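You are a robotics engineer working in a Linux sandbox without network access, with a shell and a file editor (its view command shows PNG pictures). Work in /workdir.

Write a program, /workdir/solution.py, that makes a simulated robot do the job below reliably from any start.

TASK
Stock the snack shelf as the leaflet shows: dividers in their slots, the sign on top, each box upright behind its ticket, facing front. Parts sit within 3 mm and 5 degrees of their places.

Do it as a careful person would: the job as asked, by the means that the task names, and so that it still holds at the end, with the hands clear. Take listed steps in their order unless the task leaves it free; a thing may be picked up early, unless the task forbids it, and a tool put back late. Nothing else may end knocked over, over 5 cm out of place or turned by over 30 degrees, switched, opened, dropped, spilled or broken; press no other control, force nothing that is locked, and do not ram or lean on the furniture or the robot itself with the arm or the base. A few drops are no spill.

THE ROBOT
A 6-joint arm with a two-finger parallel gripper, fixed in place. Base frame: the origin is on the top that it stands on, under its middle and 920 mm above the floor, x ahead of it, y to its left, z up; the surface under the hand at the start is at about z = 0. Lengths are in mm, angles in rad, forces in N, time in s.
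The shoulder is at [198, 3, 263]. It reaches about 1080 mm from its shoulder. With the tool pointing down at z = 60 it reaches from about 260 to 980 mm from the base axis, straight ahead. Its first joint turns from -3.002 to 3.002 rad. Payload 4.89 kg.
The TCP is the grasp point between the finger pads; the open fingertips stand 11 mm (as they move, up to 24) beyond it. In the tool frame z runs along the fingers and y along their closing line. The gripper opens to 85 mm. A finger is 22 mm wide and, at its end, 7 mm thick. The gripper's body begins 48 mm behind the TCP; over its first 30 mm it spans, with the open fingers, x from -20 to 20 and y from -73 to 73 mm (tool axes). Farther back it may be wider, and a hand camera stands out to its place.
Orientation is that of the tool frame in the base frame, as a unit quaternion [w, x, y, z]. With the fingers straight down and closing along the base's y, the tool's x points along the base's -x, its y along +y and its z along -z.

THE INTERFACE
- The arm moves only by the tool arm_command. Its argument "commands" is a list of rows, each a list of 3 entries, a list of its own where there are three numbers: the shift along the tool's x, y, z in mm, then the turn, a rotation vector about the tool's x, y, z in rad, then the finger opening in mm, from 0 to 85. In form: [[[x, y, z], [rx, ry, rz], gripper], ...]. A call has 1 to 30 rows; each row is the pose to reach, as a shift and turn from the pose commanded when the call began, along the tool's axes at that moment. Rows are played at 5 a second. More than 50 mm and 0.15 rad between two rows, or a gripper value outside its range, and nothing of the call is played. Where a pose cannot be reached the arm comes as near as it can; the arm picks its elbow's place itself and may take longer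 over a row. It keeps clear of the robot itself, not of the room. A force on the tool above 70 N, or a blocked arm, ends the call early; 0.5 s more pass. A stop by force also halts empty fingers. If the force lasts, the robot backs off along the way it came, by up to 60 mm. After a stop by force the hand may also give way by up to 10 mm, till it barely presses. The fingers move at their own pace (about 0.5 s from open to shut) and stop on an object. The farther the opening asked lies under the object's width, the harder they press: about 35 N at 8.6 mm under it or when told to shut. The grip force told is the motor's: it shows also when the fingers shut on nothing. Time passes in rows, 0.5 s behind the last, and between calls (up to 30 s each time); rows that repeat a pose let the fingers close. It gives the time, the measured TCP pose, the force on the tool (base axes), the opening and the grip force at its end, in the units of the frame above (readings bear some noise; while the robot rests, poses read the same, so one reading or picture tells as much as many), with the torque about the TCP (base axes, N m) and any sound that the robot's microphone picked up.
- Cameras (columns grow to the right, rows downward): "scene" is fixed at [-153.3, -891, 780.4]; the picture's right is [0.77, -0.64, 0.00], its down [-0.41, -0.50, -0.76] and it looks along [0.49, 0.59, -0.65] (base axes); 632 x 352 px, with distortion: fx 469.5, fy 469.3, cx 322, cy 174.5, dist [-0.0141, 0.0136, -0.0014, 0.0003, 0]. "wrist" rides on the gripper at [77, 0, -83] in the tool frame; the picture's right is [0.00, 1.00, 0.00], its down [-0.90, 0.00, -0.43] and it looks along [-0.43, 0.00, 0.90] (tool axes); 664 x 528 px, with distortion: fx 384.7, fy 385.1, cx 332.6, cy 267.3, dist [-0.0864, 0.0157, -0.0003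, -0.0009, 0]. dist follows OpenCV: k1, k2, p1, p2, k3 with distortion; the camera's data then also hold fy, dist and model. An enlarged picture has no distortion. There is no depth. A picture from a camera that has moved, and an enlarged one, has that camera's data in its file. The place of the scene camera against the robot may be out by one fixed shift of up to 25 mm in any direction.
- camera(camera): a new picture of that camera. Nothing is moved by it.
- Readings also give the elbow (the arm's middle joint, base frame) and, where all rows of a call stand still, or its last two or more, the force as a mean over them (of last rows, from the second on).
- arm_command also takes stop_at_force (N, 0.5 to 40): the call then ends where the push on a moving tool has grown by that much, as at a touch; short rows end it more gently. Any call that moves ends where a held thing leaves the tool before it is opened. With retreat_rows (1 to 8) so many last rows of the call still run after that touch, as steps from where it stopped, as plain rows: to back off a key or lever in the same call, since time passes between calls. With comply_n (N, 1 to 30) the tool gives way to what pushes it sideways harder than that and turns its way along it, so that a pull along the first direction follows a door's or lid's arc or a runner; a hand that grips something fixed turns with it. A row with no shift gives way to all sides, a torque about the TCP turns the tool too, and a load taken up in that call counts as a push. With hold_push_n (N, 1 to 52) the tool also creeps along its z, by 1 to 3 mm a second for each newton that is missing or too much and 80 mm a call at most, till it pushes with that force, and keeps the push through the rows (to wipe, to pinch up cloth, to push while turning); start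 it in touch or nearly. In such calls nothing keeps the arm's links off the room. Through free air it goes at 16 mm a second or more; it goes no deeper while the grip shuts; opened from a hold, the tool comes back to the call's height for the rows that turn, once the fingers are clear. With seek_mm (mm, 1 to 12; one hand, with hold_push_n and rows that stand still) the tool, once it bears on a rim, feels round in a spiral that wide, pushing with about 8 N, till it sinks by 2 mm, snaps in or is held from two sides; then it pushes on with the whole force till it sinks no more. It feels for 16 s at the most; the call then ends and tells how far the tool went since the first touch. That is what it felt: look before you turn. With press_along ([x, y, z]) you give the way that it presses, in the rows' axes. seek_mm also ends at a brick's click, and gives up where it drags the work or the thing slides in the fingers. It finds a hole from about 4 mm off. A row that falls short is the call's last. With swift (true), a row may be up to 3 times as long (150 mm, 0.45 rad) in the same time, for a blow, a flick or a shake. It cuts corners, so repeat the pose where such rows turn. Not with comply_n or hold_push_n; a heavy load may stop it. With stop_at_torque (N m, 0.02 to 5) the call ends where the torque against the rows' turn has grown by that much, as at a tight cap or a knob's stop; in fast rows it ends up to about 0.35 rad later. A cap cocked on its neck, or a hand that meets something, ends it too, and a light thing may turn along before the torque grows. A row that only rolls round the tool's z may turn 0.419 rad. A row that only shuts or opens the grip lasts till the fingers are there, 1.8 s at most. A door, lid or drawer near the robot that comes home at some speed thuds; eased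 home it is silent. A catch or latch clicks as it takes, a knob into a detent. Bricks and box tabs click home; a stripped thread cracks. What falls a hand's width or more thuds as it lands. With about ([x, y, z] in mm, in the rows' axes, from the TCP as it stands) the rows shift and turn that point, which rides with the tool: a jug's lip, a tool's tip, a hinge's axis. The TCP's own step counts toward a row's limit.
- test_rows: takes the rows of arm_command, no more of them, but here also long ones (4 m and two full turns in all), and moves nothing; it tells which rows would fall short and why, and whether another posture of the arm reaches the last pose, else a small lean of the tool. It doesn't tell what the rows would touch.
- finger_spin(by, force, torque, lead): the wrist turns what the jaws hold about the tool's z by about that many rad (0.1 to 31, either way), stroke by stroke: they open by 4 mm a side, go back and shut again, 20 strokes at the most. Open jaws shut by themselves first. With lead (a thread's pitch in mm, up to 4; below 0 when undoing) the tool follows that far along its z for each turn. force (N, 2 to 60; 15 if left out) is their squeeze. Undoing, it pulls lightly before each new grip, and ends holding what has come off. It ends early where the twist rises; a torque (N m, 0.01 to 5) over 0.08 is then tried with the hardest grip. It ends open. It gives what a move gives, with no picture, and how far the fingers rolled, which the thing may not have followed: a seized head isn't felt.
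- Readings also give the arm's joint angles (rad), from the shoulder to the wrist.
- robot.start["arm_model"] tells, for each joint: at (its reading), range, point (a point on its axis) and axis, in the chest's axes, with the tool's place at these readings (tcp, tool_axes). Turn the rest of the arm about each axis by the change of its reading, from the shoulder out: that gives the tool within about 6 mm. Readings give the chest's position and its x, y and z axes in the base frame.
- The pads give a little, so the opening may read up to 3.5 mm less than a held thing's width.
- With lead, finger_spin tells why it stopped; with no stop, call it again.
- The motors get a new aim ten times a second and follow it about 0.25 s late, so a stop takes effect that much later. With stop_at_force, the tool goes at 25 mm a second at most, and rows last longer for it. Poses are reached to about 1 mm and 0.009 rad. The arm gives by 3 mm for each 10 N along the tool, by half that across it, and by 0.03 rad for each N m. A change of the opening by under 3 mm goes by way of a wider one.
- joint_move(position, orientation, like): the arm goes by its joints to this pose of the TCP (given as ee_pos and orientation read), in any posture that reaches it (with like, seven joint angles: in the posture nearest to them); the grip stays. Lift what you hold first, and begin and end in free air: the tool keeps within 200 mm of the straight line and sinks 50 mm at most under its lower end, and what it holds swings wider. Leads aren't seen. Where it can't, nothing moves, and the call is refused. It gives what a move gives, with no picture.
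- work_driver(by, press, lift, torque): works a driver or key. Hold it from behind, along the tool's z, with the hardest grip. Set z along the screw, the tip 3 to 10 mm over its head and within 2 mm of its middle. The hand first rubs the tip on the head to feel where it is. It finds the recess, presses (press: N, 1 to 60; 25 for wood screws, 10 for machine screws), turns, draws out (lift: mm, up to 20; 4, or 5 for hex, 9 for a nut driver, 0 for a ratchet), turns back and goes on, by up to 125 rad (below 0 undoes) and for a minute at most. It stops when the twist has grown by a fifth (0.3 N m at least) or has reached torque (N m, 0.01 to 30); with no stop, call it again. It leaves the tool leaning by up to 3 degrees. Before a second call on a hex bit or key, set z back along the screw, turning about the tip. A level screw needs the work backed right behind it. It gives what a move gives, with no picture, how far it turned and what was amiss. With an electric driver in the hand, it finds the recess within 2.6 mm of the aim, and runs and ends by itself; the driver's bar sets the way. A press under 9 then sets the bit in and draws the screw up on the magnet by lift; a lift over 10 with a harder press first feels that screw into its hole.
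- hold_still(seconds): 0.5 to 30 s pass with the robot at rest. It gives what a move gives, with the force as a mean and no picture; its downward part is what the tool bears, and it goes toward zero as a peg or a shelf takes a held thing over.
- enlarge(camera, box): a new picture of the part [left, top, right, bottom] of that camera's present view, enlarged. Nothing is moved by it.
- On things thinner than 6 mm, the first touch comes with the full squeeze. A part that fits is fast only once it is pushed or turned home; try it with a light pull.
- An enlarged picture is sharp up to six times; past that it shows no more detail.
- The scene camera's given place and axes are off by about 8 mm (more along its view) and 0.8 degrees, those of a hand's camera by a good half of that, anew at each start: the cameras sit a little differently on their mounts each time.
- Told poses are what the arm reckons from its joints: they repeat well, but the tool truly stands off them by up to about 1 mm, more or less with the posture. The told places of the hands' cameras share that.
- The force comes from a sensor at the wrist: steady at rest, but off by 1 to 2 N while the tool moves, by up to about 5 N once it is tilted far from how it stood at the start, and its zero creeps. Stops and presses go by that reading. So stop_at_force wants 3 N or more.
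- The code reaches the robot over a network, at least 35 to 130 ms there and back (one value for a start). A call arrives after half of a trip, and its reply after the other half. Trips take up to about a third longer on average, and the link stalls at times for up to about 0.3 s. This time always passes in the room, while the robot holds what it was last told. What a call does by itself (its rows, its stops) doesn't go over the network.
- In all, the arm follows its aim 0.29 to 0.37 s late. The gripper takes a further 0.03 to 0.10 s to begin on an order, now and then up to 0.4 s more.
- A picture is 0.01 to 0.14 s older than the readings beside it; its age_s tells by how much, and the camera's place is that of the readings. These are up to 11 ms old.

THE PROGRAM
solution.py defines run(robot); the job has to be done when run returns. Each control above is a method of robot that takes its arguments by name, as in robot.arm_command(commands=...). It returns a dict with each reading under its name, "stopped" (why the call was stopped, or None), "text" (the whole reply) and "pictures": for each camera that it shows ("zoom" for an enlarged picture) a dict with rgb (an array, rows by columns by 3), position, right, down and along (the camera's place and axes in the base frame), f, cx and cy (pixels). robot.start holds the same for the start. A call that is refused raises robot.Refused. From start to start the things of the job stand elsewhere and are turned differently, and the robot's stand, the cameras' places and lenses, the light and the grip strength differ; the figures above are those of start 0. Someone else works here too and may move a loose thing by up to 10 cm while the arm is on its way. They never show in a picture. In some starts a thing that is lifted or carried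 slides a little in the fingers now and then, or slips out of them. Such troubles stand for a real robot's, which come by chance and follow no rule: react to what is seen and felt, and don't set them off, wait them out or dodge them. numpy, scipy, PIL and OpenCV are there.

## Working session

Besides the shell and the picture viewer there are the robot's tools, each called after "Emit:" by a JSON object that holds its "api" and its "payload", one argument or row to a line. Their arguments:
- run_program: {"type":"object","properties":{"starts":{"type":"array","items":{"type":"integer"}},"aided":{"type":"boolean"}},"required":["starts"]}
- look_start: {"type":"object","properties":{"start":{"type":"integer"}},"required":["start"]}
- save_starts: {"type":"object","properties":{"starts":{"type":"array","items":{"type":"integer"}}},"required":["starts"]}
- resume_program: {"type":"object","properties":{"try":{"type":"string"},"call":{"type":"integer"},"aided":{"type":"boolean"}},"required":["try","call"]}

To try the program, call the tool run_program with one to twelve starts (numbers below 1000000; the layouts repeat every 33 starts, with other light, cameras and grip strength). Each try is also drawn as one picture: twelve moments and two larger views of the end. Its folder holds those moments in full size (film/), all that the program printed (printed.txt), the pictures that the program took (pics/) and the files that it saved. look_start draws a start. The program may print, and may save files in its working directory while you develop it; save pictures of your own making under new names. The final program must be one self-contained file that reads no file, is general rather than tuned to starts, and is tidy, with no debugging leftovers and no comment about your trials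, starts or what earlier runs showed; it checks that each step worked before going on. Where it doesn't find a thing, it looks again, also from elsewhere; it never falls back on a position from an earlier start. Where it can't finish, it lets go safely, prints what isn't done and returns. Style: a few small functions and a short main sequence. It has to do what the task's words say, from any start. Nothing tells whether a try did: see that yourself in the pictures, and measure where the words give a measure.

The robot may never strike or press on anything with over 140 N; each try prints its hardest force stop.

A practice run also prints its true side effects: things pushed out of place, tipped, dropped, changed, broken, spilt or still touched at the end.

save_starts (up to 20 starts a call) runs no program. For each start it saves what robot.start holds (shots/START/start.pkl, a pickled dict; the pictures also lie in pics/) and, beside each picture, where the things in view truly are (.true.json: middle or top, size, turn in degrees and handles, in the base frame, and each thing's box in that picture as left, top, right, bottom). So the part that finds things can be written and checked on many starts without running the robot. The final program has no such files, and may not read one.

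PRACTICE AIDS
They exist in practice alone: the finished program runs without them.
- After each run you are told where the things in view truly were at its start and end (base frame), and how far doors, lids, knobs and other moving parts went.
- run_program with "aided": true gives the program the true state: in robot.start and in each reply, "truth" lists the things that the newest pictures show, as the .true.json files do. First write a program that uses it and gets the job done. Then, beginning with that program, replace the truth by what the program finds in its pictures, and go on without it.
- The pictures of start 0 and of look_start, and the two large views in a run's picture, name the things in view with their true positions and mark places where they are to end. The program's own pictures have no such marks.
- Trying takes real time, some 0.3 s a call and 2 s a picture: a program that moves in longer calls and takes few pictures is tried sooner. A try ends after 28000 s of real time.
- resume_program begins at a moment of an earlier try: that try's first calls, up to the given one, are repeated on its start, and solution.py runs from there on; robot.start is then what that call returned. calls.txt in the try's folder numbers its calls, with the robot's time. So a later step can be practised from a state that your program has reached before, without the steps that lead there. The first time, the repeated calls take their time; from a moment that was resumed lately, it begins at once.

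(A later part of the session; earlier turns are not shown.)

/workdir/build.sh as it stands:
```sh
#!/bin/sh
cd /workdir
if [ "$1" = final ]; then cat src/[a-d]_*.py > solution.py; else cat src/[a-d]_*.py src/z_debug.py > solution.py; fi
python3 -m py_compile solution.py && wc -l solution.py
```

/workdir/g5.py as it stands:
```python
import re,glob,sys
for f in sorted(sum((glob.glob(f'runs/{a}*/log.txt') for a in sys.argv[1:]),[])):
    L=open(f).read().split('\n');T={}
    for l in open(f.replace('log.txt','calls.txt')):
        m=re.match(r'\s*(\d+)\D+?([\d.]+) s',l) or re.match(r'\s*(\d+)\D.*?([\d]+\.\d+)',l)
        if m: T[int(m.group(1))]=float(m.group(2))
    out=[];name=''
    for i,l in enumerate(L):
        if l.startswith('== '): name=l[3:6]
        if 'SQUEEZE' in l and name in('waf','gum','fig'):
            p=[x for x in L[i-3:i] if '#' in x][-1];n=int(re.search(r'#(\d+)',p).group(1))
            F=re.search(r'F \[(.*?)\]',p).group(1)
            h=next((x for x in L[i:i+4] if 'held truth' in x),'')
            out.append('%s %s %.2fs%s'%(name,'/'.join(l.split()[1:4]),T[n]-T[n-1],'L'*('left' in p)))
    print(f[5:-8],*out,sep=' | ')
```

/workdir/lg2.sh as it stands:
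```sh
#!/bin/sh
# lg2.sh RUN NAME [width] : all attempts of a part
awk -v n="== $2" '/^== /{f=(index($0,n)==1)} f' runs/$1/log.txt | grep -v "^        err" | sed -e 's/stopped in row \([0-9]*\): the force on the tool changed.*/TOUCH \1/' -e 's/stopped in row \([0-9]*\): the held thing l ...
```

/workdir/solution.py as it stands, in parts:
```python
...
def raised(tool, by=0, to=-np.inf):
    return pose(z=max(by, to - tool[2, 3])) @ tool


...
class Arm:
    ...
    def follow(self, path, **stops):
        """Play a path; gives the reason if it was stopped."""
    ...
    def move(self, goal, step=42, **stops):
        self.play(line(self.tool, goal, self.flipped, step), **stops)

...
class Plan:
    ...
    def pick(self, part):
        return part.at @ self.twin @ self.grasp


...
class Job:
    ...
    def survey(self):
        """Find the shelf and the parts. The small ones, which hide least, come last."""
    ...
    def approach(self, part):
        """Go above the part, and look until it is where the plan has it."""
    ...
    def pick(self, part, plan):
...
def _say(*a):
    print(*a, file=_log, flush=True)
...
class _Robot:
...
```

```bash
cd /workdir && python3 g5.py 05 06 | cut -c1-200 | tail -90
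```

```text
050_start20
051_start20
051_start48
051_start51
051_start58
052_start20
052_start48
052_start58
060_start48
060_start58
061_start101 | waf 28.8/29.6/1.4 1.50s | gum 27.6/26.7/2.9 1.70s | fig 27.6/26.7/2.1 1.60s
061_start102 | waf 28.8/29.5/1.6 1.60s | gum 27.6/26.5/2.6 1.80s | fig 27.6/27.2/1.3 1.80s
061_start103 | waf 28.8/29.6/2.6 1.50s | gum 27.6/26.9/2.1 1.60s | fig 27.6/27.3/1.9 1.70s
061_start20 | waf 28.8/29.6/3.3 1.50s | gum 27.6/26.8/2.7 1.90s | fig 27.6/26.8/2.0 1.80s
061_start48 | waf 28.8/29.7/2.9 1.60s | gum 27.6/27.3/1.8 1.80s | fig 27.6/27.3/1.8 1.70s
061_start58 | waf 28.8/29.7/0.5 1.70s | gum 27.6/27.6/1.6 1.80s | gum 27.6/28.1/1.4 1.50s | gum 27.6/27.6/1.5 1.80s | gum 27.6/27.6/1.6 1.70s | gum 27.6/28.1/1.2 1.60s | gum 27.6/27.1/1.7 1.70s | gum 
062_start104
062_start105 | waf 28.8/29.7/1.3 1.50s | waf 28.8/28.3/0.0 1.50s
062_start106 | waf 28.8/29.7/0.6 1.50s | waf 28.8/28.7/0.0 1.50s | fig 27.6/27.1/1.5 1.70s | fig 27.6/27.1/0.0 1.50s | fig 27.6/28.1/0.8 1.50s
062_start107
063_start132 | waf 28.8/29.7/2.2 1.50s | gum 27.6/27.2/2.4 1.70s | fig 27.6/27.2/1.8 1.60s
063_start133 | waf 28.8/29.1/0.1 1.90sL | waf 28.4/28.5/0.2 1.50s | gum 27.6/28.2/0.7 1.50s | fig 27.6/27.5/1.6 1.70s
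063_start137 | waf 28.8/29.4/2.0 1.60s | gum 27.6/27.3/2.1 1.80s | fig 27.6/27.3/2.0 1.80s
063_start138 | waf 28.8/29.6/2.1 1.50s | gum 27.6/26.8/2.2 1.70s | fig 27.6/27.2/1.3 1.70s
063_start139 | waf 28.8/29.6/2.7 1.60s | gum 27.6/27.9/1.1 1.60s | fig 27.6/27.9/1.2 1.60s
063_start140 | waf 28.8/29.4/2.0 1.50s | gum 27.6/26.9/2.1 1.60s | fig 27.6/26.9/2.3 2.10s
063_start141 | waf 28.8/29.5/2.2 1.40s | gum 27.6/27.2/1.9 1.70s | fig 27.6/26.7/2.0 1.60s
063_start142 | waf 28.8/29.4/3.0 1.60s | gum 27.6/28.2/1.4 1.50s | fig 27.6/28.2/0.7 1.50s
063_start143 | waf 28.8/28.8/8.4 1.70s | gum 27.6/26.9/2.1 1.70s | fig 27.6/26.3/2.5 1.70s
063_start153 | waf 28.8/29.5/1.8 1.60s | gum 27.6/26.8/2.4 1.80s | fig 27.6/26.4/2.4 1.70s
063_start154 | waf 28.8/29.9/1.4 1.50s | gum 27.6/27.4/1.9 1.70s | fig 27.6/27.4/1.7 1.70s
063_start158 | waf 28.8/29.6/1.9 1.50s | gum 27.6/25.5/4.5 2.10s | fig 27.6/27.7/1.3 1.50s
064_start133 | waf 28.8/28.8/0.2 2.00sL | waf 27.8/27.5/0.0 1.50s | waf 26.8/27.2/1.0 1.50s | gum 27.6/28.5/1.3 1.80sL | gum 26.6/27.2/0.7 1.50s | fig 27.6/27.2/1.8 1.70s
064_start144 | waf 28.8/29.6/1.7 1.50s | gum 27.6/26.8/2.0 1.70s | fig 27.6/26.4/2.4 1.80s
064_start145 | waf 28.8/29.5/1.1 1.50s | gum 27.6/27.6/1.8 1.70s | fig 27.6/27.6/1.4 1.80s
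064_start146 | waf 28.8/29.7/2.7 1.50s | gum 27.6/26.9/3.0 1.50s | fig 27.6/26.3/3.1 1.50s | gum 27.6/26.9/2.1 1.90s
064_start148 | waf 28.8/29.5/2.5 1.60s | gum 27.6/26.4/2.6 1.80s | fig 27.6/26.9/1.7 1.80s
064_start149 | waf 28.8/29.5/1.7 1.60s | gum 27.6/27.2/1.9 1.70s | fig 27.6/26.8/2.6 1.80s
064_start151 | waf 28.8/29.5/1.6 1.40s | gum 27.6/27.2/1.6 1.70s | fig 27.6/26.7/2.8 1.70s
064_start156 | waf 28.8/29.7/1.5 1.60s | gum 27.6/27.3/1.8 1.80s | fig 27.6/26.5/2.5 1.70s
064_start158 | waf 28.8/29.6/1.6 1.50s | gum 27.6/26.2/2.9 1.50s | fig 27.6/27.7/1.3 1.50s
064_start159 | waf 28.8/29.5/1.2 1.50s | gum 27.6/25.7/3.2 1.50s | fig 27.6/27.6/1.6 1.60s
064_start160 | waf 28.8/29.6/1.2 1.60s | gum 27.6/25.6/3.6 1.60s | fig 27.6/27.5/1.7 1.60s
064_start161 | waf 28.8/29.6/1.7 1.50s | gum 27.6/26.4/2.0 1.70s | fig 27.6/26.4/3.4 1.70s
065_start146 | waf 28.8/29.7/2.5 1.50s | gum 27.6/26.9/2.1 1.70s | fig 27.6/27.2/2.6 1.70s
065_start162 | waf 28.8/29.5/1.8 1.50s | gum 27.6/26.6/2.0 1.80s | fig 27.6/26.3/2.5 1.60s
065_start165 | waf 28.8/29.5/1.8 1.60s | gum 27.6/26.9/1.8 1.80s | fig 27.6/27.1/2.1 1.80s
065_start166 | waf 28.8/30.1/1.3 1.50s | gum 27.6/28.5/0.7 1.70sL | gum 26.6/27.2/1.8 1.40s | fig 27.6/28.2/1.2 1.50s
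065_start167 | waf 28.8/29.3/0.1 1.80sL | waf 27.8/27.9/0.1 1.60s | waf 26.8/27.2/0.4 1.60s | waf 28.8/29.3/0.5 1.50s | waf 28.8/29.3/0.3 1.60s | waf 27.8/28.3/0.2 1.60s | waf 26.8/26.8/1.3 1.60s | wa
065_start168 | waf 28.8/30.8/0.1 1.70sL | waf 27.8/28.0/0.2 1.50s | waf 26.8/26.7/0.1 1.60s | waf 28.8/28.8/0.0 1.50s | waf 27.8/28.0/0.1 1.50s | waf 26.8/26.7/0.1 1.60s | waf 28.8/29.3/0.1 1.50s | wa
065_start169 | waf 28.8/29.6/3.2 1.50s | gum 27.6/27.4/1.9 1.70s | fig 27.6/26.6/2.0 1.70s
065_start170 | waf 28.8/28.5/0.1 2.00sL | waf 27.8/27.5/0.2 1.60s | waf 26.8/26.9/0.4 1.60s | gum 27.6/28.0/1.1 1.60s | fig 27.6/28.0/0.9 1.60s | fig 27.6/28.0/0.5 1.50s
065_start186 | waf 28.8/29.6/1.6 1.60s | gum 27.6/27.2/1.8 1.80s | fig 27.6/27.6/1.1 1.60s
065_start187 | waf 28.8/29.5/3.8 1.60s | gum 27.6/26.5/2.6 1.60s | fig 27.6/28.0/0.8 1.60s
065_start190 | waf 28.8/30.0/0.9 1.60s | gum 27.6/26.8/2.2 1.80s | fig 27.6/28.0/1.3 1.60s
065_start191 | waf 28.8/29.6/1.7 1.50s | gum 27.6/28.0/0.9 1.50s | fig 27.6/28.0/1.2 1.50s
```

```bash
cd /workdir && for s in 167 170; do ./lg2.sh 065_start$s "wafers" 200 | head -34; echo; done; ls runs/065_start170; grep -h -i "broke\|crush\|wafer" runs/065_start170/*.txt | head
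```

```text
== wafers (373.0 490.7 100.2 | -37.9) real 814 cpu 51
 plan flip False cost 9.6 span 30 lean 9 tilt 0 tip [ -0. 0. -28.] final True at (373.0 490.7 100.2 | -37.9)
 #273 n=25 t=415 [395.0, 398.4, 192.0] F [0.2, 0.0, -0.4] w 60.0 0.0 
 #274 n=11 t=418 [372.8, 490.6, 171.1] F [0.5, -0.2, -0.3] w 60.0 0.1 
 #275 view 55
 fit sightings [-3.9 -2.4 -2.6] 0.91 [-3.8 -2.4 -2.6] 0.91
 fit top [0.1 0.1 0.6] support 0.93
 #276 n=2 t=420 [369.3, 491.4, 171.1] F [0.6, 0.3, -0.5] w 44.1 0.1 
 #277 n=17 t=424 [369.0, 490.7, 95.4] F [0.4, 0.3, 0.4] w 44.1 0.0 
 #278 n=3 t=426 [368.6, 490.2, 95.5] F [0.5, 0.2, -0.3] w 29.3 0.1 LEFT 3
 SQUEEZE 28.8 29.3 0.1 LEFT 3
 #279 n=3 t=428 [368.6, 490.2, 95.4] F [0.3, 0.1, -0.5] w 44.1 0.0 
 #280 n=3 t=429 [368.6, 490.2, 95.4] F [0.2, 0.0, -0.7] w 27.9 0.1 
 SQUEEZE 27.8 27.9 0.1 None
 #281 n=3 t=431 [368.6, 490.2, 95.4] F [0.4, 0.4, -0.4] w 44.1 0.0 
 #282 n=3 t=432 [368.6, 490.2, 95.4] F [0.4, 0.2, -0.6] w 27.2 0.4 
 SQUEEZE 26.8 27.2 0.4 None
 #283 view 56
 held truth - belief [ 0. 1.4 -0.3] -40.0 0
 #284 n=5 t=434 [368.6, 490.0, 120.5] F [0.3, 0.5, -0.6] w 27.2 0.1 
 #286 n=19 t=439 [364.3, 109.5, 302.5] F [0.5, 0.1, -1.2] w 27.2 0.0 
 #287 view 57
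 fit check_hold [34.9 -2. 11. ] marks 0
!! TROUBLE wafers it left the fingers
 #288 n=3 t=441 [364.4, 109.6, 302.6] F [0.7, -0.1, -1.3] w 40.1 0.1 
 #289 n=7 t=443 [364.4, 109.4, 362.2] F [0.5, -0.2, -1.3] w 40.1 0.0 
== wafers None real 851 cpu 53
 #291 n=6 t=445 [346.9, 26.4, 340.5] F [-0.8, 0.7, -1.9] w 85.1 0.0 
 #292 view 58
 #294 n=5 t=447 [500.9, 72.4, 339.6] F [-1.2, 0.0, -2.4] w 85.1 0.1 
 #295 view 59
 #297 n=7 t=450 [436.5, 282.1, 340.3] F [0.2, -0.7, -2.6] w 85.1 0.0 
 #298 view 60
 #299 test: row 4 (row 4: the arm would meet the robot's body; short by 16.0 mm and 0.017 rad;

== wafers (406.8 416.5 100.2 | 90.7) real 778 cpu 49
 plan flip False cost 10.2 span 30 lean 9 tilt 0 tip [ 0. 0. -28.] final True at (406.8 416.5 100.2 | 90.7)
 #278 n=25 t=415 [411.3, 393.7, 177.0] F [0.1, 0.1, 0.1] w 60.5 0.0 
 #279 n=3 t=416 [407.7, 416.4, 170.2] F [0.4, -0.1, -0.1] w 60.5 0.0 
 #280 view 55
 fit sightings [0.1 0.9 1.1] 0.65 [0.1 0.9 1. ] 0.65
 fit top [ 0. 1. -2.7] support 0.89
 #281 n=2 t=418 [404.7, 416.9, 170.3] F [0.2, 0.3, -0.3] w 44.5 0.1 
 #282 n=16 t=422 [404.8, 416.1, 95.6] F [0.3, 0.2, 0.3] w 44.5 0.1 
 #283 n=3 t=424 [404.8, 416.1, 95.8] F [0.3, 0.5, 0.2] w 28.5 0.1 LEFT 3
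 SQUEEZE 28.8 28.5 0.1 LEFT 3
 #284 n=3 t=425 [404.8, 416.1, 95.8] F [0.1, 0.4, 0.2] w 44.5 0.0 
 #285 n=3 t=427 [404.7, 416.1, 95.7] F [-0.1, 0.0, 0.4] w 27.5 0.2 
 SQUEEZE 27.8 27.5 0.2 None
 #286 n=3 t=428 [404.7, 416.1, 95.7] F [-0.3, -0.3, 0.2] w 44.5 0.0 
 #287 n=3 t=430 [404.7, 416.1, 95.7] F [0.0, 0.2, 0.3] w 26.9 0.4 
 SQUEEZE 26.8 26.9 0.4 None
 #288 view 56
 held truth - belief [ 0.2 -0.7 -0.3] 89.0 0
 #289 n=5 t=432 [404.8, 416.1, 121.0] F [0.6, 0.1, -1.3] w 26.9 0.6 
 #292 n=25 t=438 [326.5, 289.9, 287.6] F [0.6, -0.2, -1.1] w 26.9 1.1 
 #293 n=13 t=441 [373.7, 54.4, 303.0] F [0.1, 0.5, -1.0] w 26.9 0.7 
 #294 view 57
 held truth - belief [ 0.5 1. -2.1] -89.0 8
 TRUTH wafer box [405.0, 416.0, 52.0] 89.0 -> [381.0, 55.0, 258.0] -89.0 8
 fit check_hold [-0. -2.2 -0.1] marks 133
 fit track_shelf [-0.4 -0.3 0. 0. -0. -0.1] support 0.67 (368.9 -12.4 0.5 | -89.6)
 #295 n=18 t=446 [374.2, 54.5, 222.6] F [0.3, 0.0, -0.9] w 26.9 1.1 
 #296 n=14 t=450 [373.4, 55.4, 175.1] F [0.2, 0.2, -0.9] w 26.9 0.8 
 #297 view 58
 held truth - belief [ 0. -0.1 -0.2] -90.0 9
 TRUTH wafer box [381.0, 55.0, 258.0] -89.0 -> [381.0, 55.0, 130.0] -90.0 9
 fit check_hold [-0. -2.2 -0.1] marks 97
 lower miss [-0.6 0.3 1.9 0.1 0.2 -0.4] True

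calls.txt
film
film.png
log.txt
pics
printed.txt
solution.py
v001.pkl
v002.pkl
v003.pkl
v004.pkl
v005.pkl
v006.pkl
v007.pkl
v008.pkl
v009.pkl
v010.pkl
v011.pkl
v012.pkl
v013.pkl
v014.pkl
v015.pkl
v016.pkl
v017.pkl
v018.pkl
v019.pkl
v020.pkl
v021.pkl
v022.pkl
v023.pkl
v024.pkl
v025.pkl
v026.pkl
v027.pkl
v028.pkl
v029.pkl
v030.pkl
v031.pkl
v032.pkl
v033.pkl
v034.pkl
v035.pkl
v036.pkl
v037.pkl
v038.pkl
v039.pkl
v040.pkl
v041.pkl
v042.pkl
v043.pkl
v044.pkl
v045.pkl
v046.pkl
v047.pkl
v048.pkl
v049.pkl
v050.pkl
v051.pkl
v052.pkl
v053.pkl
v054.pkl
v055.pkl
v056.pkl
v057.pkl
v058.pkl
v059.pkl
v060.pkl
v061.pkl
v062.pkl
v063.pkl
v064.pkl
v065.pkl
v066.pkl
v067.pkl
v068.pkl
v069.pkl
v070.pkl
v071.pkl
v072.pkl
v073.pkl
v074.pkl
v075.pkl
v076.pkl
v077.pkl
v078.pkl
v079.pkl
v080.pkl
v081.pkl
v082.pkl
v083.pkl
v084.pkl
v085.pkl
v086.pkl
v087.pkl
v088.pkl
v089.pkl
v090.pkl
v091.pkl
v092.pkl
v093.pkl
v094.pkl
v095.pkl
v096.pkl
v097.pkl
v098.pkl
v099.pkl
v100.pkl
v101.pkl
v102.pkl
v103.pkl
v104.pkl
v105.pkl
v106.pkl
v107.pkl
v108.pkl
v109.pkl
v110.pkl
v111.pkl
v112.pkl
v113.pkl
v114.pkl
  survey back divider 1(278.3 -318.2 55.8 | 176.9) back divider 2(280.6 -258.4 55.9 | -2.6) back divider 3(279.5 -288.4 55.8 | 176.8) back divider 4(277.1 -348.1 55.8 | 176.9) front divider 1(307.4 295.2 55.9 | 177.3) front divider 2(309.2 325.1 55.9 | 177.4) front divider 3(305.6 265.3 55.9 | 177.6) front divider 4(310.7 355.1 55.9 | 177.4) sign(515.2 349.1 149.2 | -93.6) pretzels(458.6 409.6 104.0 | -94.0) wafers(406.8 416.5 100.2 | 90.7) cocoa(417.6 -415.8 108.0 | -89.3) oats(274.5 -422.1 96.1 | -89.7) cheese bites(423.0 -302.4 104.6 | -92.8) gummies(315.6 428.7 64.1 | -92.1) mints(379.6 299.4 74.3 | -93.5) toffee(451.1 295.9 70.0 | -93.7) fig rolls(351.3 -299.6 78.4 | -95.3) almonds(339.1 -424.6 72.1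 | -122.1) spots [568.3  69.5] [568.7  29.5] [567.9 109.5] [569.1 -10.5]
== wafers (406.8 416.5 100.2 | 90.7) real 778 cpu 49
      TRUTH wafer box [405.0, 416.0, 52.0] 89.0 -> [381.0, 55.0, 258.0] -89.0 8
      TRUTH wafer box [381.0, 55.0, 258.0] -89.0 -> [381.0, 55.0, 130.0] -90.0 9
      TRUTH wafer box [381.0, 55.0, 130.0] -90.0 -> [390.0, 56.0, 126.0] -90.0 0
```

```bash
cd /workdir && cat mkp3.py; ls runs | grep -E "^05|^060"; python3 g5.py 065_start167 065_start168 | cut -c1-600; for r in runs/06[345]*; do echo -n "$(basename $r) "; grep -h "SQUEEZE 25.8" $r/log.txt | awk '{printf "%s/%s ",$3,$4}'; grep -h " w [23]\.[0-9] " $r/log.txt | head -3 | sed -e 's/.* w //' | awk '{printf "  d%s/%s",$1,$2}'; echo; done | cut -c1-170
```

```text
import sys
open('solution.py','w').write('''
import numpy as np
def run(robot):
    T=[robot.start["clock"]];R=[robot.start]
    def g(w,n=1,x=0,**k):
        r=robot.arm_command(commands=[[[0,0,x],[0,0,0],float(v)] for v in (w if type(w) is list else [w]*n)],**k);R[0]=r
        dt=r["clock"]-T[0];T[0]=r["clock"]
        return "%.1f/%.1f(%.1f)%s"%(r["width"],r["grasp_force"],dt,"L"*bool(r["stopped"]))
    def h():
        r=robot.hold_still(seconds=.5);T[0]=r["clock"];R[0]=r;return "%.1f/%.1f"%(r["width"],r["grasp_force"])
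    def series(name,f,n):
        out=[]
        for k in range(n):
            out.append(f())
            if "L" in out[-1]: break
        print(name,*out);g(44)
        return "L" not in out[-1]
'''+''.join('    '+l+'\n' for l in open(sys.argv[1]).read().split('\n')))
050_start20
051_start20
051_start48
051_start51
051_start58
052_start20
052_start48
052_start58
053_start58
054_start58
055_start58
056_start58
057_start48
058_start58
059_start48
060_start48
060_start58
065_start167 | waf 28.8/29.3/0.1 1.80sL | waf 27.8/27.9/0.1 1.60s | waf 26.8/27.2/0.4 1.60s | waf 28.8/29.3/0.5 1.50s | waf 28.8/29.3/0.3 1.60s | waf 27.8/28.3/0.2 1.60s | waf 26.8/26.8/1.3 1.60s | waf 28.8/29.3/0.2 1.60s | waf 27.8/28.3/0.3 1.50s | waf 26.8/26.8/0.3 1.60s | gum 27.6/28.3/1.5 1.60s | gum 27.6/27.9/0.9 1.50s | fig 27.6/27.9/1.4 1.60s
065_start168 | waf 28.8/30.8/0.1 1.70sL | waf 27.8/28.0/0.2 1.50s | waf 26.8/26.7/0.1 1.60s | waf 28.8/28.8/0.0 1.50s | waf 27.8/28.0/0.1 1.50s | waf 26.8/26.7/0.1 1.60s | waf 28.8/29.3/0.1 1.50s | waf 27.8/28.0/0.0 1.50s | waf 26.8/27.2/0.1 1.60s | waf 28.8/29.3/0.0 1.50s | waf 27.8/28.0/0.1 1.60s | waf 26.8/27.2/0.1 1.50s | gum 27.6/27.6/1.2 1.60s | fig 27.6/26.7/2.9 1.70s
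063_start132 28.3/9.0 28.3/10.2 28.3/8.7 29.7/15.5 28.3/9.5 28.3/9.6 28.3/9.5   d3.9/30.7  d3.9/30.9  d3.9/30.7
063_start133 28.5/8.9 28.5/9.3 28.5/8.3 29.4/12.1 28.5/9.0 28.5/9.7 28.5/8.5   d3.8/17.0  d3.8/17.2  d3.8/17.0
063_start137 28.5/10.1 28.5/9.0 28.8/8.9 29.4/13.5 28.5/9.5 28.5/10.1 28.5/10.0 
063_start138 28.4/9.6 28.4/9.9 28.4/10.1 29.6/16.5 28.4/10.2 28.4/9.6 28.4/9.9 
063_start139 28.9/6.4 28.9/7.3 28.9/7.0 29.6/9.8 28.9/6.6 28.9/6.9 28.9/6.6 
063_start140 28.5/10.0 28.5/11.3 28.5/12.0 29.4/18.8 28.5/11.2 28.5/10.6 28.5/10.9   d3.8/35.1  d3.8/35.2  d3.8/34.4
063_start141 28.4/10.9 28.4/11.0 28.4/11.2 29.5/18.2 28.4/13.4 28.4/11.0 28.4/11.1 
063_start142 28.8/5.7 28.8/7.5 28.8/6.9 29.4/10.2 28.8/7.4 28.8/7.0 28.8/7.0   d3.8/23.4  d3.8/23.5  d3.8/23.1
063_start143 28.3/7.7 28.3/10.7 28.3/8.0 29.7/13.0 28.3/10.4 28.3/8.9 28.3/9.5   d3.9/38.4  d3.9/38.6  d3.9/38.5
063_start153 28.3/8.4 28.3/9.3 28.8/7.6 29.5/14.1 28.3/9.7 28.8/7.8 28.8/8.5 
063_start154 28.4/7.8 28.4/8.7 28.4/8.8 29.5/11.5 28.4/9.2 28.4/10.0 28.4/8.8 
063_start158 28.5/8.8 28.5/8.9 28.9/7.9 29.6/16.4 28.5/8.5 28.9/8.6 28.5/9.6 
064_start133 28.5/8.0 28.5/8.7 28.5/7.9 29.4/11.8 28.8/7.9 28.5/9.5 28.5/9.2   d3.8/17.3  d3.8/16.9  d3.8/17.9
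064_start144 28.3/8.9 28.3/9.2 28.9/6.9 29.6/14.3 28.3/9.2 28.3/10.2 28.3/9.6 
064_start145 28.8/8.1 28.3/8.4 28.3/8.2 29.5/12.4 28.3/9.1 28.3/9.7 28.8/8.4 
064_start146 28.3/10.9 28.3/10.4 28.3/10.3 29.7/19.2 28.3/9.8 28.3/10.7 28.3/10.2   d3.9/36.8  d3.9/36.9  d3.9/37.0
064_start148 28.3/11.0 28.3/10.0 28.3/11.9 29.5/17.0 28.3/12.1 28.3/10.3 28.3/9.4 
064_start149 28.8/8.5 28.4/8.7 28.4/8.6 29.5/12.4 28.8/8.3 28.4/8.4 28.4/8.7 
064_start151 28.4/10.7 28.4/11.6 28.4/10.0 29.5/18.0 28.4/9.8 28.4/10.4 28.4/11.3 
064_start156 28.4/9.2 28.4/9.8 28.4/9.8 29.7/16.0 28.4/11.4 28.4/11.2 28.4/9.1 
064_start158 28.5/8.6 28.5/10.3 28.9/8.2 29.6/15.6 28.5/8.7 28.5/8.4 28.5/9.6 
064_start159 28.8/8.0 28.3/10.4 28.3/8.0 29.5/15.9 28.8/8.7 28.8/8.0 28.3/9.9 
064_start160 28.8/8.5 28.3/9.2 28.8/7.4 29.6/14.2 28.8/7.3 28.8/7.7 28.3/9.0 
064_start161 28.4/8.9 28.4/9.2 28.8/7.6 29.6/14.6 28.8/7.4 28.8/7.5 28.8/7.4 
065_start146 28.3/10.8 28.3/10.6 28.3/11.2 29.7/19.3 28.3/11.2 28.3/11.1 28.3/10.7   d3.9/37.2  d3.9/37.2  d3.9/37.2
065_start162 28.8/8.1 28.4/9.4 28.4/9.8 29.5/14.4 28.4/9.3 28.4/10.5 28.4/9.1 
065_start165 28.3/10.6 28.3/12.6 28.3/10.4 30.0/18.6 28.3/10.9 28.3/11.2 28.3/12.1 
065_start166 28.8/7.0 28.8/8.2 28.8/5.9 29.4/10.7 28.8/7.6 28.8/7.1 28.8/6.7 28.8/7.6   d3.8/27.1  d3.8/26.8  d3.8/27.3
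065_start167 28.3/8.4 28.9/7.3 28.3/8.5 29.6/10.8 28.9/8.0 28.9/8.3 28.9/7.2 
065_start168 28.4/8.9 28.4/9.3 28.4/9.1 29.5/13.1 28.4/9.0 28.4/9.2 28.4/8.5 
065_start169 28.5/13.2 28.5/12.9 28.5/10.8 29.6/19.2 28.5/12.7 28.5/10.9 28.5/10.9 
065_start170 28.8/7.7 28.8/6.7 28.8/7.6 29.6/9.5 28.8/7.2 28.8/6.6 28.8/7.3 
065_start186 28.8/8.2 28.8/7.9 28.4/8.2 29.6/11.5 28.4/8.5 28.4/7.8 28.8/7.9 
065_start187 28.5/13.4 28.0/14.4 28.5/12.5 29.5/21.1 28.0/14.3 28.5/11.5 28.5/12.0 
065_start190 28.8/7.5 28.8/8.1 28.8/6.0 29.6/10.8 28.8/7.8 28.8/6.6 28.8/7.5 
065_start191 28.8/5.2 28.8/6.8 28.8/6.5 30.0/8.8 28.8/5.9 28.8/6.8 28.8/5.2 
```

```bash
cd /workdir && for r in runs/05* runs/060*; do echo "## $r"; cat $r/printed.txt | cut -c1-330 | head -14; done | head -120
```

```text
## runs/050_start20
## runs/051_start20
## runs/051_start48
## runs/051_start51
## runs/051_start58
Traceback (most recent call last):
  File "solution.py", line 1256, in run
    sweep("wafers",np.arange(29.4,27,-.15),3)
    ~~~~~^^^^^^^^^^^^^^^^^^^^^^^^^^^^^^^^^^^^
  File "solution.py", line 1245, in sweep
    at(name);bad=0
    ~~^^^^^^
  File "solution.py", line 1234, in at
    plan=job.approach(part);grasp=plan.pick(part)@pose(y=dy,yaw=dyaw);arm.opening=wide
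  File "solution.py", line 1064, in approach
## runs/052_start20
## runs/052_start48
## runs/052_start58
## runs/053_start58
44.4/0.1
clock: 101.1
ee_pos: [297.8, 256.0, 56.5]
orientation: [-0.002, 0.947, 0.321, -0.001]
contact_force: [0.1, 0.1, 0.1]
mean force: [0.06, 0.02, -0.01]
ft_torque: [0.01, 0.01, 0.0]
width: 17.9
grasp_force: 0.1
joint angles: [0.424, 0.529, 0.0, 2.053, -0.564, -1.566, -0.229]
elbow: [252.0, 95.0, 630.0]
chest position: [-0.0, -0.2, 263.0]
chest axes: [[1.0, 0.0, 0.0], [0.0, 1.0, 0.0], [0.0, 0.0, 1.0]]
fingers rolled: -0.105
## runs/054_start58
from33 23.2/1.6(2.1)L
## runs/055_start58
rows 1 29.00:44.4>29.7(2 28.80:44.4>28.3(1 28.60:44.4>28.3(2 28.40:44.4>28.3(2 28.20:44.4>28.3(1 28.00:44.4>28.3(2 27.80:44.4>27.6(2 27.60:44.4>27.6(2 27.40:44.4>27.6(2 27.20:44.4>27.6(2 27.00:44.4>27.6(1 26.80:44.4>26.5(2 26.60:44.4>26.5(2 26.40:44.4>26.5(2 26.20:44.4>26.5(2 26.00:44.4>26.5(1 25.80:44.4>25.5(4 25.60:44.4>25.5(2
rows 3 29.00:44.4>29.7(5 28.80:44.4>28.3(6 28.60:44.4>28.3(6 28.40:44.4>28.3(5 28.20:44.4>28.3(6 28.00:44.4>28.3(6 27.80:44.4>27.6(6 27.60:44.4>27.6(6 27.40:44.4>27.6(6 27.20:44.4>27.1(6 27.00:44.4>27.1(6 26.80:44.4>26.5(5 26.60:44.4>26.5(6 26.40:44.4>26.5(6 26.20:44.4>26.5(5 26.00:44.4>26.5(6 25.80:44.4>25.3(6 25.60:44.4>25.3(5
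start 44.00:44.4>27.1(2 43.80:44.4>27.1(1 43.60:43.2>27.1(2 43.40:43.2>27.1(2 43.20:43.2>27.1(1 43.00:43.2>27.1(2 42.80:43.7>27.1(2 42.60:42.3>27.1(2 42.40:42.3>27.1(2 42.20:42.3>27.1(2 42.00:42.3>27.1(2 41.80:42.3>27.1(2 41.60:41.6>27.1(1 41.40:41.6>27.1(2 41.20:41.6>27.1(2 41.00:41.2>27.1(1
same 44.4>27.1(2 44.4>27.1(2 44.4>27.1(2 44.4>27.1(2 44.4>27.1(2 44.4>27.1(2 44.4>27.1(2 44.4>27.1(2
## runs/056_start58
27.7 1:27.85,27.6>28.1/0.9(6 1:28.35,28.1>28.3/1.3(6 1:27.85,27.6>27.6/1.7(8 0:27.70,27.1>27.1/2.2(6 1:28.35,28.1>28.8/0.7(6 1:27.85,27.6>28.1/0.7(6 1:28.35,28.1>28.3/1.1(7 1:27.85,27.6>28.1/1.6(6 1:28.35,28.1>28.3/0.0(8)L
## runs/057_start48
27.7 1:28.15,27.9>27.3/1.9(5 1:28.15,27.9>28.5/1.0(6 1:28.15,27.9>26.7/1.9(8 1:28.15,27.9>27.9/0.6(6 1:28.15,27.9>28.5/1.3(8 0:27.70,27.3>27.9/1.0(5 1:27.85,27.6>27.9/1.1(5 1:28.15,27.9>28.5/1.1(6 0:27.70,27.3>27.6/1.7(6 1:27.85,27.6>27.9/1.2(6 1:28.15,27.9>28.5/1.0(6 2:29.35,29.1>29.7/0.2(6
26.8 0:26.80,26.4>27.3/2.2(6 1:26.95,26.7>26.7/1.8(8 0:26.80,26.4>27.3/2.1(6 2:28.15,27.9>28.5/0.9(6 1:27.55,27.3>27.6/1.3(6 1:26.95,26.7>27.3/1.8(6 1:27.55,27.3>27.6/1.5(6 0:26.80,26.4>27.3/2.4(6 2:28.15,27.9>28.5/0.9(6 1:27.55,27.3>27.6/1.4(6
26 0:26.00,25.5>26.4/3.1(6 1:26.65,26.4>27.3/2.4(6 2:26.95,26.7>27.6/2.2(6 1:26.65,26.4>26.7/2.1(6 2:26.95,26.7>27.3/1.7(6 1:26.65,26.4>26.7/2.0(6 2:26.95,26.7>27.6/1.6(8 1:26.65,26.4>26.7/1.9(5
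## runs/058_start58
31.3 28 31.5>27.6/1.2(2 31.5>27.6/2.1(2 31.3>27.6/1.4(1 31.5>27.6/1.7(2 31.3>28.3/0.1(7L
## runs/059_start48
31.3 28 31.2>26.7/2.2(2 31.5>27.9/1.7(2 30.9>28.5/0.0(6L
## runs/060_start48
## runs/060_start58
```

```bash
cd /workdir && cat grips.py | head -30; cat g4.py | head -30; ls runs | sed 's/_.*//' | uniq -c | awk '{printf "%s:%s ",$2,$1}'
```

```text
import re,glob,sys
for r in sorted(sum((glob.glob(f'runs/{a}*') for a in sys.argv[1:]),[])):
    try: L=open(r+'/log.txt').read().split('\n')
    except: continue
    out={};name=None;prev=None
    for l in L:
        m=re.match(r'== (.*?) (\(|None)',l)
        if m: name=m.group(1);name='div' if 'divider' in name else name[:3];got=False;seen=False
        if 'fit sightings' in l: seen=True
        m=re.search(r'n=3 .* w ([\d.]+) ([\d.]+)',l)
        if m and name and seen and not got and float(m.group(1))<(31 if name not in('div','sig') else 5):
            got=True;out.setdefault(name,'%s/%s'%m.groups())
    print(r[5:].ljust(12),' '.join(f'{k} {v}' for k,v in out.items() if k!='sig'))
import re,glob,collections,numpy as np
rows=collections.defaultdict(lambda:dict(net=[],grip=[],opn=[],S=0,g=[]))
for d in sorted(glob.glob('runs/0[1-4]*')):
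    try: L=open(d+'/log.txt').read().split('\n');C=open(d+'/calls.txt').read().split('\n')
    except: continue
    if not any(l.startswith('== ') for l in L): continue
    s=int(d.split('start')[1]);R=rows[s]
    t={};k={}
    for l in C:
        m=re.match(r'(\d+) ([\d.]+) s (\w+)',l)
        if m: t[int(m.group(1))]=float(m.group(2));k[int(m.group(1))]=m.group(3)
    name='';lastw=85;first=set()
    for l in L:
        m=re.match(r'== (.*?) (\(|None)',l)
        if m: name=m.group(1)
        m=re.search(r'#(\d+) arm_c n=(\d+) t=(\d+) .* F \[(.*?)\] w ([\d.]+) ([\d.]+) ?(.*)',l)
        if m:
            n,rw,w,f=int(m.group(1)),int(m.group(2)),float(m.group(5)),float(m.group(6))
            if w<5: R['S']=max(R['S'],f)
            if rw==3 and n in t and n-1 in t and k[n-1]=='arm_command':
                dt=t[n]-t[n-1]
                if w>lastw+3: R['opn'].append(dt)
                elif w<lastw-3:
                    if name[:3] in('gum','fig','waf') and name not in first: first.add(name);R['g'].append('%s%.1f/%.1f(%.1f)%s'%(name[0],w,f,dt,'L'*bool(m.group(7).strip())))
                    elif w>20: R['grip'].append(dt)
            lastw=w
for s,R in sorted(rows.items()):
    if R['g']: print(s,'S%.0f'%R['S'],'open %.2f'%np.mean(sorted(R['opn'])[:int(.8*len(R['opn']))]),'grip %.2f max %.1f'%(np.mean(sorted(R['grip'])[:int(.8*len(R['grip']))]),max(R['grip'])),*R['g'])
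002:1 004:1 005:1 006:1 007:1 008:1 009:12 010:1 011:1 012:1 013:3 014:2 015:1 016:1 017:2 018:8 019:1 020:4 022:8 023:8 024:8 025:1 026:1 027:1 028:1 029:1 030:1 031:8 032:1 033:1 034:1 035:1 036:1 037:1 038:1 039:1 040:1 041:1 042:1 043:1 044:1 045:1 046:1 047:8 048:2 049:1 050:1 051:4 052:3 053:1 054:1 055:1 056:1 057:1 058:1 059:1 060:2 061:6 062:4 063:12 064:12 065:12 
```

```bash
cd /workdir && python3 g4.py | cut -c1-220; for r in 009 018 022 031 047 061; do f=$(ls runs/${r}_*/solution.py | head -1); echo $r $(grep -o '"wafers"[^)]*)' $f | head -1) $(grep -n "pinch" $f | head -3 | cut -c1-120); done; cat runs/05[12]*/log.txt runs/060*/log.txt runs/050*/log.txt| grep -v "^ " | cut -c1-300 | head -60
```

```text
0 S32 open 1.57 grip 1.58 max 1.6 w29.6/4.8(1.6) g24.0/5.6(1.6) f24.8/5.6(1.6) w29.6/4.2(1.6) g24.0/5.8(1.6) f24.8/5.0(1.6)
1 S24 open 1.41 grip 1.48 max 2.1 w29.6/3.8(1.5) g24.4/6.8(2.1) g24.8/5.6(1.5) f25.2/4.7(1.5) w29.6/3.5(1.5) g24.8/6.1(1.7) f25.2/5.0(1.5) w29.6/2.3(1.5) g29.6/1.0(1.5) f29.1/0.4(1.9)
3 S29 open 1.45 grip 1.50 max 1.7 w29.6/4.9(1.5) g23.7/7.0(2.1) f24.8/5.7(1.5)
4 S28 open 1.54 grip 1.51 max 2.1 w25.7/11.8(1.5) g23.1/7.0(1.5) f23.1/6.6(1.5)
5 S24 open 1.55 grip 1.69 max 2.2 w24.4/12.8(2.1) g23.2/8.0(2.2) f22.7/8.3(1.5)
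6 S26 open 1.47 grip 1.46 max 1.8 w29.6/4.3(1.5) g23.9/6.3(2.1) f24.9/5.1(1.4)
7 S37 open 1.47 grip 1.50 max 1.9 w29.7/5.1(1.5) g24.1/6.6(1.5)
9 S23 open 1.55 grip 1.52 max 1.6 g25.6/3.6(1.6) f25.6/3.5(1.5)
11 S30 open 1.52 grip 1.52 max 1.8 f25.2/4.3(1.6)
12 S21 open 1.46 grip 1.50 max 1.6 w29.4/3.6(1.5) g24.8/5.7(1.5) w29.4/2.9(1.5) g24.8/5.7(1.5) f25.1/5.0(1.5)
13 S23 open 1.45 grip 1.42 max 1.9 w29.6/3.6(1.4) g24.9/6.2(1.5) f25.2/4.4(1.5)
15 S22 open 1.50 grip 1.58 max 2.2 w29.5/2.6(1.6) g24.7/5.7(2.0) f25.2/4.9(1.6) w30.0/0.3(1.6) g29.5/1.0(1.9) f29.5/1.3(1.7)
16 S17 open 1.44 grip 1.51 max 2.3 w29.7/2.6(1.5) g24.4/6.4(2.2) f25.3/4.6(2.2) w29.7/1.5(1.6) g29.9/1.1(1.5) f29.7/0.6(1.5)
17 S19 open 1.51 grip 1.58 max 1.6 w29.5/3.1(1.6) g24.5/7.0(2.3) f24.8/4.8(2.2)
18 S24 open 1.30 grip 1.53 max 2.3 w29.6/2.7(1.4) g24.9/6.0(1.4) f25.3/5.1(1.5) w30.0/0.3(1.4) g29.6/0.5(1.4) f29.6/0.7(1.5)
19 S22 open 1.40 grip 1.54 max 1.9 w29.5/3.3(1.5) g24.5/6.5(2.2) f25.2/5.3(1.5) w29.9/1.4(1.5) g29.9/0.6(1.5) f29.5/0.3(1.5)
20 S38 open 1.47 grip 1.54 max 2.2 w28.1/0.9(1.8)L f23.1/0.0(1.7)L w29.9/0.6(1.6) g29.1/0.4(1.6) f29.1/0.4(1.6) w28.3/0.1(1.8)L g23.9/6.7(2.0) f23.7/6.7(1.6)
21 S36 open 1.29 grip 1.46 max 2.1 w29.6/5.7(1.5) g23.9/6.4(1.4) f24.4/6.1(1.5)
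22 S38 open 1.36 grip 1.45 max 1.7 w29.6/1.3(1.4) g29.6/0.7(1.5) f29.3/1.5(1.5)
23 S22 open 1.39 grip 1.50 max 2.5 w29.9/0.9(1.4) g29.9/1.1(1.8) f29.6/0.3(1.5)
25 S37 open 1.46 grip 1.50 max 1.7 w29.6/5.1(1.5) g24.1/7.1(1.5) f24.4/5.9(1.5) w29.6/4.4(1.5) g24.1/6.9(1.5) f24.4/5.8(1.5)
31 S19 open 1.47 grip 1.59 max 2.2 w29.7/3.9(1.6) g24.4/2.2(2.4)L f25.5/3.6(1.6) w29.7/2.1(1.6) g24.4/6.7(2.3) f24.4/7.0(1.7)
32 S33 open 1.52 grip 1.60 max 1.7 w29.5/4.0(1.6) g25.6/4.0(1.6) f24.8/0.0(1.9)L w29.5/4.4(1.6) g24.5/6.0(1.6) f24.5/6.4(1.5)
35 S30 open 1.47 grip 1.53 max 2.0 w29.6/3.8(1.6) g25.7/3.6(1.6) f25.7/3.6(1.6)
48 S37 open 1.53 grip 1.68 max 2.5 w27.9/0.1(1.9)L f23.7/6.5(1.6) w28.5/0.0(2.4)L g23.1/3.6(2.2)L f23.7/7.0(1.6)
51 S40 open 1.41 grip 1.50 max 1.7 w29.6/3.7(1.5) g25.6/3.5(2.1) f26.0/3.1(1.7) w29.6/4.3(1.5) g24.0/6.8(1.5) f24.0/7.2(1.6)
53 S33 open 1.39 grip 1.50 max 2.3 w29.6/4.4(1.5) g24.9/0.1(1.8)L f25.3/4.1(1.7) w29.6/5.1(1.5) g23.9/7.0(1.5) f23.9/6.5(1.5)
55 S30 open 1.43 grip 1.50 max 1.6 w29.7/4.1(1.6) g25.5/4.1(1.5) f25.2/4.4(1.7)
56 S23 open 1.43 grip 1.51 max 1.9 w29.6/4.1(1.5) g25.6/4.2(1.5) f24.0/0.1(2.2)L w29.6/3.6(1.6) g24.4/6.5(1.7) f24.4/6.6(2.2)
58 S20 open 1.55 grip 1.68 max 2.8 w29.7/2.8(1.6) g22.1/0.1(2.2)L f23.2/2.6(2.2)L
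009
018 "wafers", 66, 96, 50, 0.69, 1, 28)
022 "wafers", 66, 96, 50, 0.69, 1, 2) 121:# label, how far the fingers may pinch the box without crushing it). 147: pinch: float = 9 # how far the fingers close in on it 187:def make_box(name, width, height, hue, saturation, side, pinch, x, y, floor):
031 "wafers", 66, 96, 50, 0.69, 1, 3.2, 0.5) 633: self.stiffness = self.force / 11 # N for each mm that the fingers are told to pinch
047 "wafers", 66, 96, 50, 0.69, 1, 1.85) 122:# label, and how far the fingers pinch it: firmly enough, yet without crushing the contents). 149: pinch: float = 7 # how far under its size the fingers shut 190:def make_box(name, width, height, hue, saturation, side, pinch, x, y, floor):
061 "wafers", 66, 96, 50, 0.69, 1, 1.2) 122:# label, and how far the fingers pinch it: firmly enough, yet without crushing the contents). 149: pinch: float = 7 # how far under its size the fingers shut 190:def make_box(name, width, height, hue, saturation, side, pinch, x, y, floor):
gummies 28.50 28.3/1.2(1.3)>28.3/1.5 28.9/1.3(1.4)>28.9/1.4 29.1/1.2(1.4)>29.1/0.5
gummies 28.00 28.3/1.1(1.3)>28.3/0.9 27.3/2.3(1.5)>27.3/2.6 28.3/0.8(1.4)>28.3/0.9
gummies 27.50 27.6/1.5(1.4)>27.6/1.7 28.1/1.4(1.5)>28.1/1.2 26.5/3.0(1.9)>26.5/2.6
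gummies 27.00 26.5/2.6(1.6)>26.5/3.1 27.6/1.6(1.4)>27.6/1.8 26.5/2.8(1.6)>26.5/2.6
gummies 26.50 26.8/2.2(1.4)>26.8/2.2 26.5/2.8(1.6)>26.5/3.0 27.3/1.9(1.6)>27.3/1.6
gummies 26.00 26.8/2.5(1.4)>26.8/1.9 26.0/3.1(1.6)>26.0/3.2 26.8/2.2(1.3)>26.8/2.8
gummies 25.50 25.5/4.1(1.3)>25.5/4.0 26.5/3.2(1.4)>26.5/3.1 26.0/2.9(1.4)>26.0/3.5
gummies 25.00 26.0/3.4(1.4)>26.0/3.1 26.0/3.4(1.3)>26.0/2.9 25.5/3.8(1.4)>25.5/4.0
gummies 24.50 24.7/5.0(1.6)>24.7/5.4 24.7/5.3(1.5)>24.7/5.5 25.5/4.4(1.3)>25.5/4.0
gummies 24.00 23.7/0.1(1.7)L>23.7/0.0 23.7/0.1(1.3)>23.7/0.0 23.7/0.1(1.4)>23.7/0.1
fig 28.50 27.3/2.1(1.6)>27.3/1.9 28.3/0.8(1.3)>28.3/0.9 28.3/1.0(1.4)>28.9/0.5
fig 28.00 28.1/1.3(1.4)>28.1/1.1 28.3/1.3(1.3)>28.3/1.2 26.8/2.8(1.5)>26.8/2.4
fig 27.50 26.8/2.5(1.6)>26.8/1.8 26.8/2.1(1.6)>26.8/2.3 27.3/2.0(1.5)>27.3/1.8
fig 27.00 27.6/1.6(1.6)>27.6/2.0 26.8/2.4(1.6)>26.8/2.0 27.3/1.9(1.6)>27.3/2.0
fig 26.50 26.8/2.0(1.4)>26.8/2.2 26.0/3.0(1.5)>26.0/2.9 28.1/0.2(1.7)L>26.8/0.0
wafers 29.40 29.9/0.7(1.4)>29.9/0.7 29.9/0.4(1.3)>29.9/0.0 29.9/0.1(1.4)>29.9/0.1
wafers 29.25 29.6/2.2(1.4)>29.6/2.1 29.9/0.9(1.4)>29.9/0.6 29.9/0.2(1.3)>29.9/0.6
wafers 29.10 29.6/2.1(1.4)>29.6/2.3 29.9/1.0(1.4)>29.9/1.1 29.6/2.8(1.4)>29.6/2.4
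wafers 28.95 29.9/1.1(1.5)>29.9/1.0 29.6/2.7(1.6)>29.6/2.6 29.6/1.2(1.4)>29.6/0.9
wafers 28.80 29.6/2.6(1.3)>29.6/2.8 29.6/3.8(1.3)>29.6/3.2 29.6/1.4(1.3)>29.6/1.3
wafers 28.65 29.6/2.6(1.4)>29.6/2.6 29.6/3.3(1.4)>29.6/4.0 29.6/3.5(1.3)>29.6/4.3
wafers 28.50 29.6/3.8(1.3)>29.6/3.6 29.6/3.7(1.4)>29.6/4.0 29.6/4.5(1.4)>29.6/4.5
wafers 28.35 29.6/3.8(1.4)>29.6/3.9 29.6/4.0(1.4)>29.6/3.8 29.6/3.7(1.4)>29.6/4.1
wafers 28.20 29.6/3.7(1.4)>29.6/4.4 29.6/3.7(1.3)>29.6/3.9 29.6/4.0(1.3)>29.6/4.3
wafers 28.05 28.1/0.1(1.8)L>28.1/0.1 28.1/0.1(1.4)>28.1/0.0 28.1/0.0(1.3)>28.1/0.1
S 0.0/33.1(2.5) 0.0/33.0
gummies 28.50 28.5/1.0(1.4)>28.5/0.9 28.8/1.2(1.4)>28.8/1.0 27.3/1.7(1.6)>27.3/1.6
gummies 28.00 27.3/2.1(1.8)>27.3/1.8 28.5/1.1(1.4)>28.5/1.1 27.3/2.3(1.6)>27.3/2.4
gummies 27.50 27.3/2.5(1.6)>27.3/1.7 27.6/1.4(1.4)>27.6/1.4 27.9/0.0(1.7)L>27.9/0.0
fig 28.50 27.3/1.8(1.6)>27.3/1.6 28.5/1.1(1.4)>28.5/0.8 28.8/0.8(1.4)>28.8/1.5
fig 28.00 27.9/0.6(1.4)>27.9/0.9 27.3/1.8(1.6)>27.3/2.0 26.7/1.7(1.6)>26.7/2.6
fig 27.50 27.3/2.1(1.6)>27.3/1.6 27.3/1.8(1.6)>27.3/2.3 27.6/1.0(1.4)>27.6/1.9
fig 27.00 26.4/2.2(1.6)>26.4/2.4 26.1/3.3(1.6)>26.1/2.9 26.7/2.0(1.6)>26.7/2.4
fig 26.50 26.1/2.7(1.6)>26.1/2.9 27.9/0.2(1.6)L>26.7/0.1 26.7/0.0(1.3)>26.7/0.1
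wafers 29.40 30.0/0.1(1.4)>30.0/0.7 30.0/0.1(1.4)>30.0/0.0 30.0/0.0(1.4)>30.0/0.0
wafers 29.25 29.7/1.8(1.4)>29.7/2.2 30.0/0.5(1.4)>30.0/1.1 30.0/0.7(1.4)>30.0/0.4
wafers 29.10 29.7/2.3(1.4)>29.7/1.6 30.0/0.9(1.4)>30.0/1.3 29.7/3.2(1.4)>29.7/2.4
wafers 28.95 30.0/1.6(1.4)>30.0/0.8 29.7/2.3(1.4)>29.7/2.3 29.7/0.7(1.4)>29.7/1.4
wafers 28.80 29.7/2.3(1.4)>29.7/2.8 29.7/3.3(1.4)>29.7/3.3 29.7/1.9(1.6)>29.7/1.2
wafers 28.65 28.8/0.0(1.8)L>28.8/0.1 28.8/0.0(1.4)>28.8/0.0 28.8/0.0(1.4)>28.8/0.0
S 0.0/32.6(2.7) 0.0/32.7
gummies 28.50 28.4/1.2(1.3)>28.4/1.1 28.8/0.6(1.4)>28.8/0.5 29.2/0.9(1.5)>29.2/0.8
gummies 28.00 28.4/1.1(1.3)>28.4/1.7 28.4/1.0(1.3)>28.4/0.6 27.2/2.1(1.5)>27.2/1.8
gummies 27.50 26.4/2.7(1.3)>26.4/2.2 27.6/1.3(1.3)>27.6/1.8 28.0/1.7(1.3)>28.0/1.0
gummies 27.00 27.6/2.2(1.4)>27.6/1.0 26.0/3.9(1.5)>26.0/3.6 27.2/2.3(1.3)>27.2/1.7
gummies 26.50 26.8/2.5(1.3)>26.8/2.4 27.2/1.8(1.3)>27.2/1.5 26.8/2.3(1.3)>26.8/2.1
gummies 26.00 26.4/2.9(1.4)>26.4/3.2 25.2/4.9(1.3)>25.2/4.4 26.8/3.1(1.4)>26.8/2.1
gummies 25.50 26.4/2.7(1.3)>26.4/2.4 26.0/2.8(1.3)>26.0/3.2 25.2/4.0(1.3)>25.2/4.2
gummies 25.00 26.0/2.9(1.3)>26.0/3.6 26.0/3.4(1.3)>26.0/3.1 25.6/3.9(1.4)>25.6/4.1
gummies 24.50 25.6/4.0(1.3)>25.6/3.7 25.6/4.1(1.4)>25.6/3.6 25.6/3.8(1.3)>25.6/3.5
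gummies 24.00 25.6/3.9(1.3)>25.6/3.6 25.6/4.0(1.3)>25.6/4.0 25.6/4.2(1.3)>25.6/4.0
gummies 23.50 24.8/5.1(1.4)>24.8/5.1 25.2/4.6(1.3)>25.2/5.6 25.2/4.8(1.3)>25.2/4.6
gummies 23.00 24.4/5.7(1.3)>24.4/5.4 24.8/4.9(1.3)>24.8/5.6 24.8/5.2(1.3)>24.8/5.5
gummies 22.50 24.4/5.7(1.3)>24.4/6.4 24.0/6.1(1.3)>24.0/6.5 24.4/5.6(1.3)>24.4/5.3
gummies 22.00 24.0/6.9(1.3)>24.0/6.8 24.0/5.7(1.3)>24.0/6.2 23.6/6.6(1.3)>23.6/6.7
gummies 21.50 23.2/6.5(1.4)>23.2/6.5 23.6/5.7(1.3)>23.6/5.9 23.2/7.4(1.4)>23.2/6.6
fig 28.50 27.2/1.7(1.7)>27.2/2.2 26.8/2.4(1.5)>26.8/2.5 26.8/2.6(1.5)>26.8/2.5
fig 28.00 28.0/1.4(1.3)>28.0/1.0 28.4/0.7(1.4)>28.4/1.3 28.4/0.0(1.6)L>28.4/0.2
wafers 29.40 29.6/1.5(1.3)>29.6/1.3 30.0/1.3(1.3)>30.0/0.9 30.0/0.2(1.3)>30.0/0.5
wafers 29.25 29.6/2.7(1.5)>29.6/1.7 30.0/1.3(1.3)>30.0/1.0 30.0/0.9(1.3)>30.0/0.4
```

```bash
cd /workdir && cat > tmp/probe4.py <<'EOF'

def run(robot):
    R=_Robot(robot); job=Job(R); job.survey(); arm=job.arm; T=[0]
    def g(ws,z=0,**k):
        r=robot.arm_command(commands=[[[0,0,z*(i%2==0)*(i<len(ws)-1)],[0,0,0],float(v)] for i,v in enumerate(ws)],**k)
        dt=r["clock"]-T[0];T[0]=r["clock"]
        return "%.1f/%.1f(%.1f)%s"%(r["width"],r["grasp_force"],dt,"L"*bool(r["stopped"]))
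    def at(name):
        part=next(p for p in job.parts if p.name==name)
        plan=job.approach(part);grasp=plan.pick(part);arm.opening=44
        arm.move(raised(grasp,to=arm.tool[2,3]),15);arm.move(grasp,5,stop_at_force=6)
    def series(name,ws,n=10,wide=44,z=0,**k):
        out=[]
        for i in range(n):
            g([wide+0.13*i]); out.append(g(ws,z,**k))
        _say("P",name,*out)
    at("cheese bites")
    for a in (29.2,28.8,28.5,28.15,27.7): series("ask%.2f"%a,[a]*3)
    series("from60",[28.8]*3,wide=56)
    series("from37",[28.8]*3,wide=36)
    series("moving",[28.8]*4,z=0.6)
    series("ramp",[40,36,32.4,28.8,28.8,28.8],z=0.6)
    series("stopf",[28.8]*3,stop_at_force=10)
    g([44])
    arm.follow([raised(arm.tool,30)])
EOF
./build.sh; cat tmp/probe4.py >> solution.py
```

```text
1387 solution.py
```

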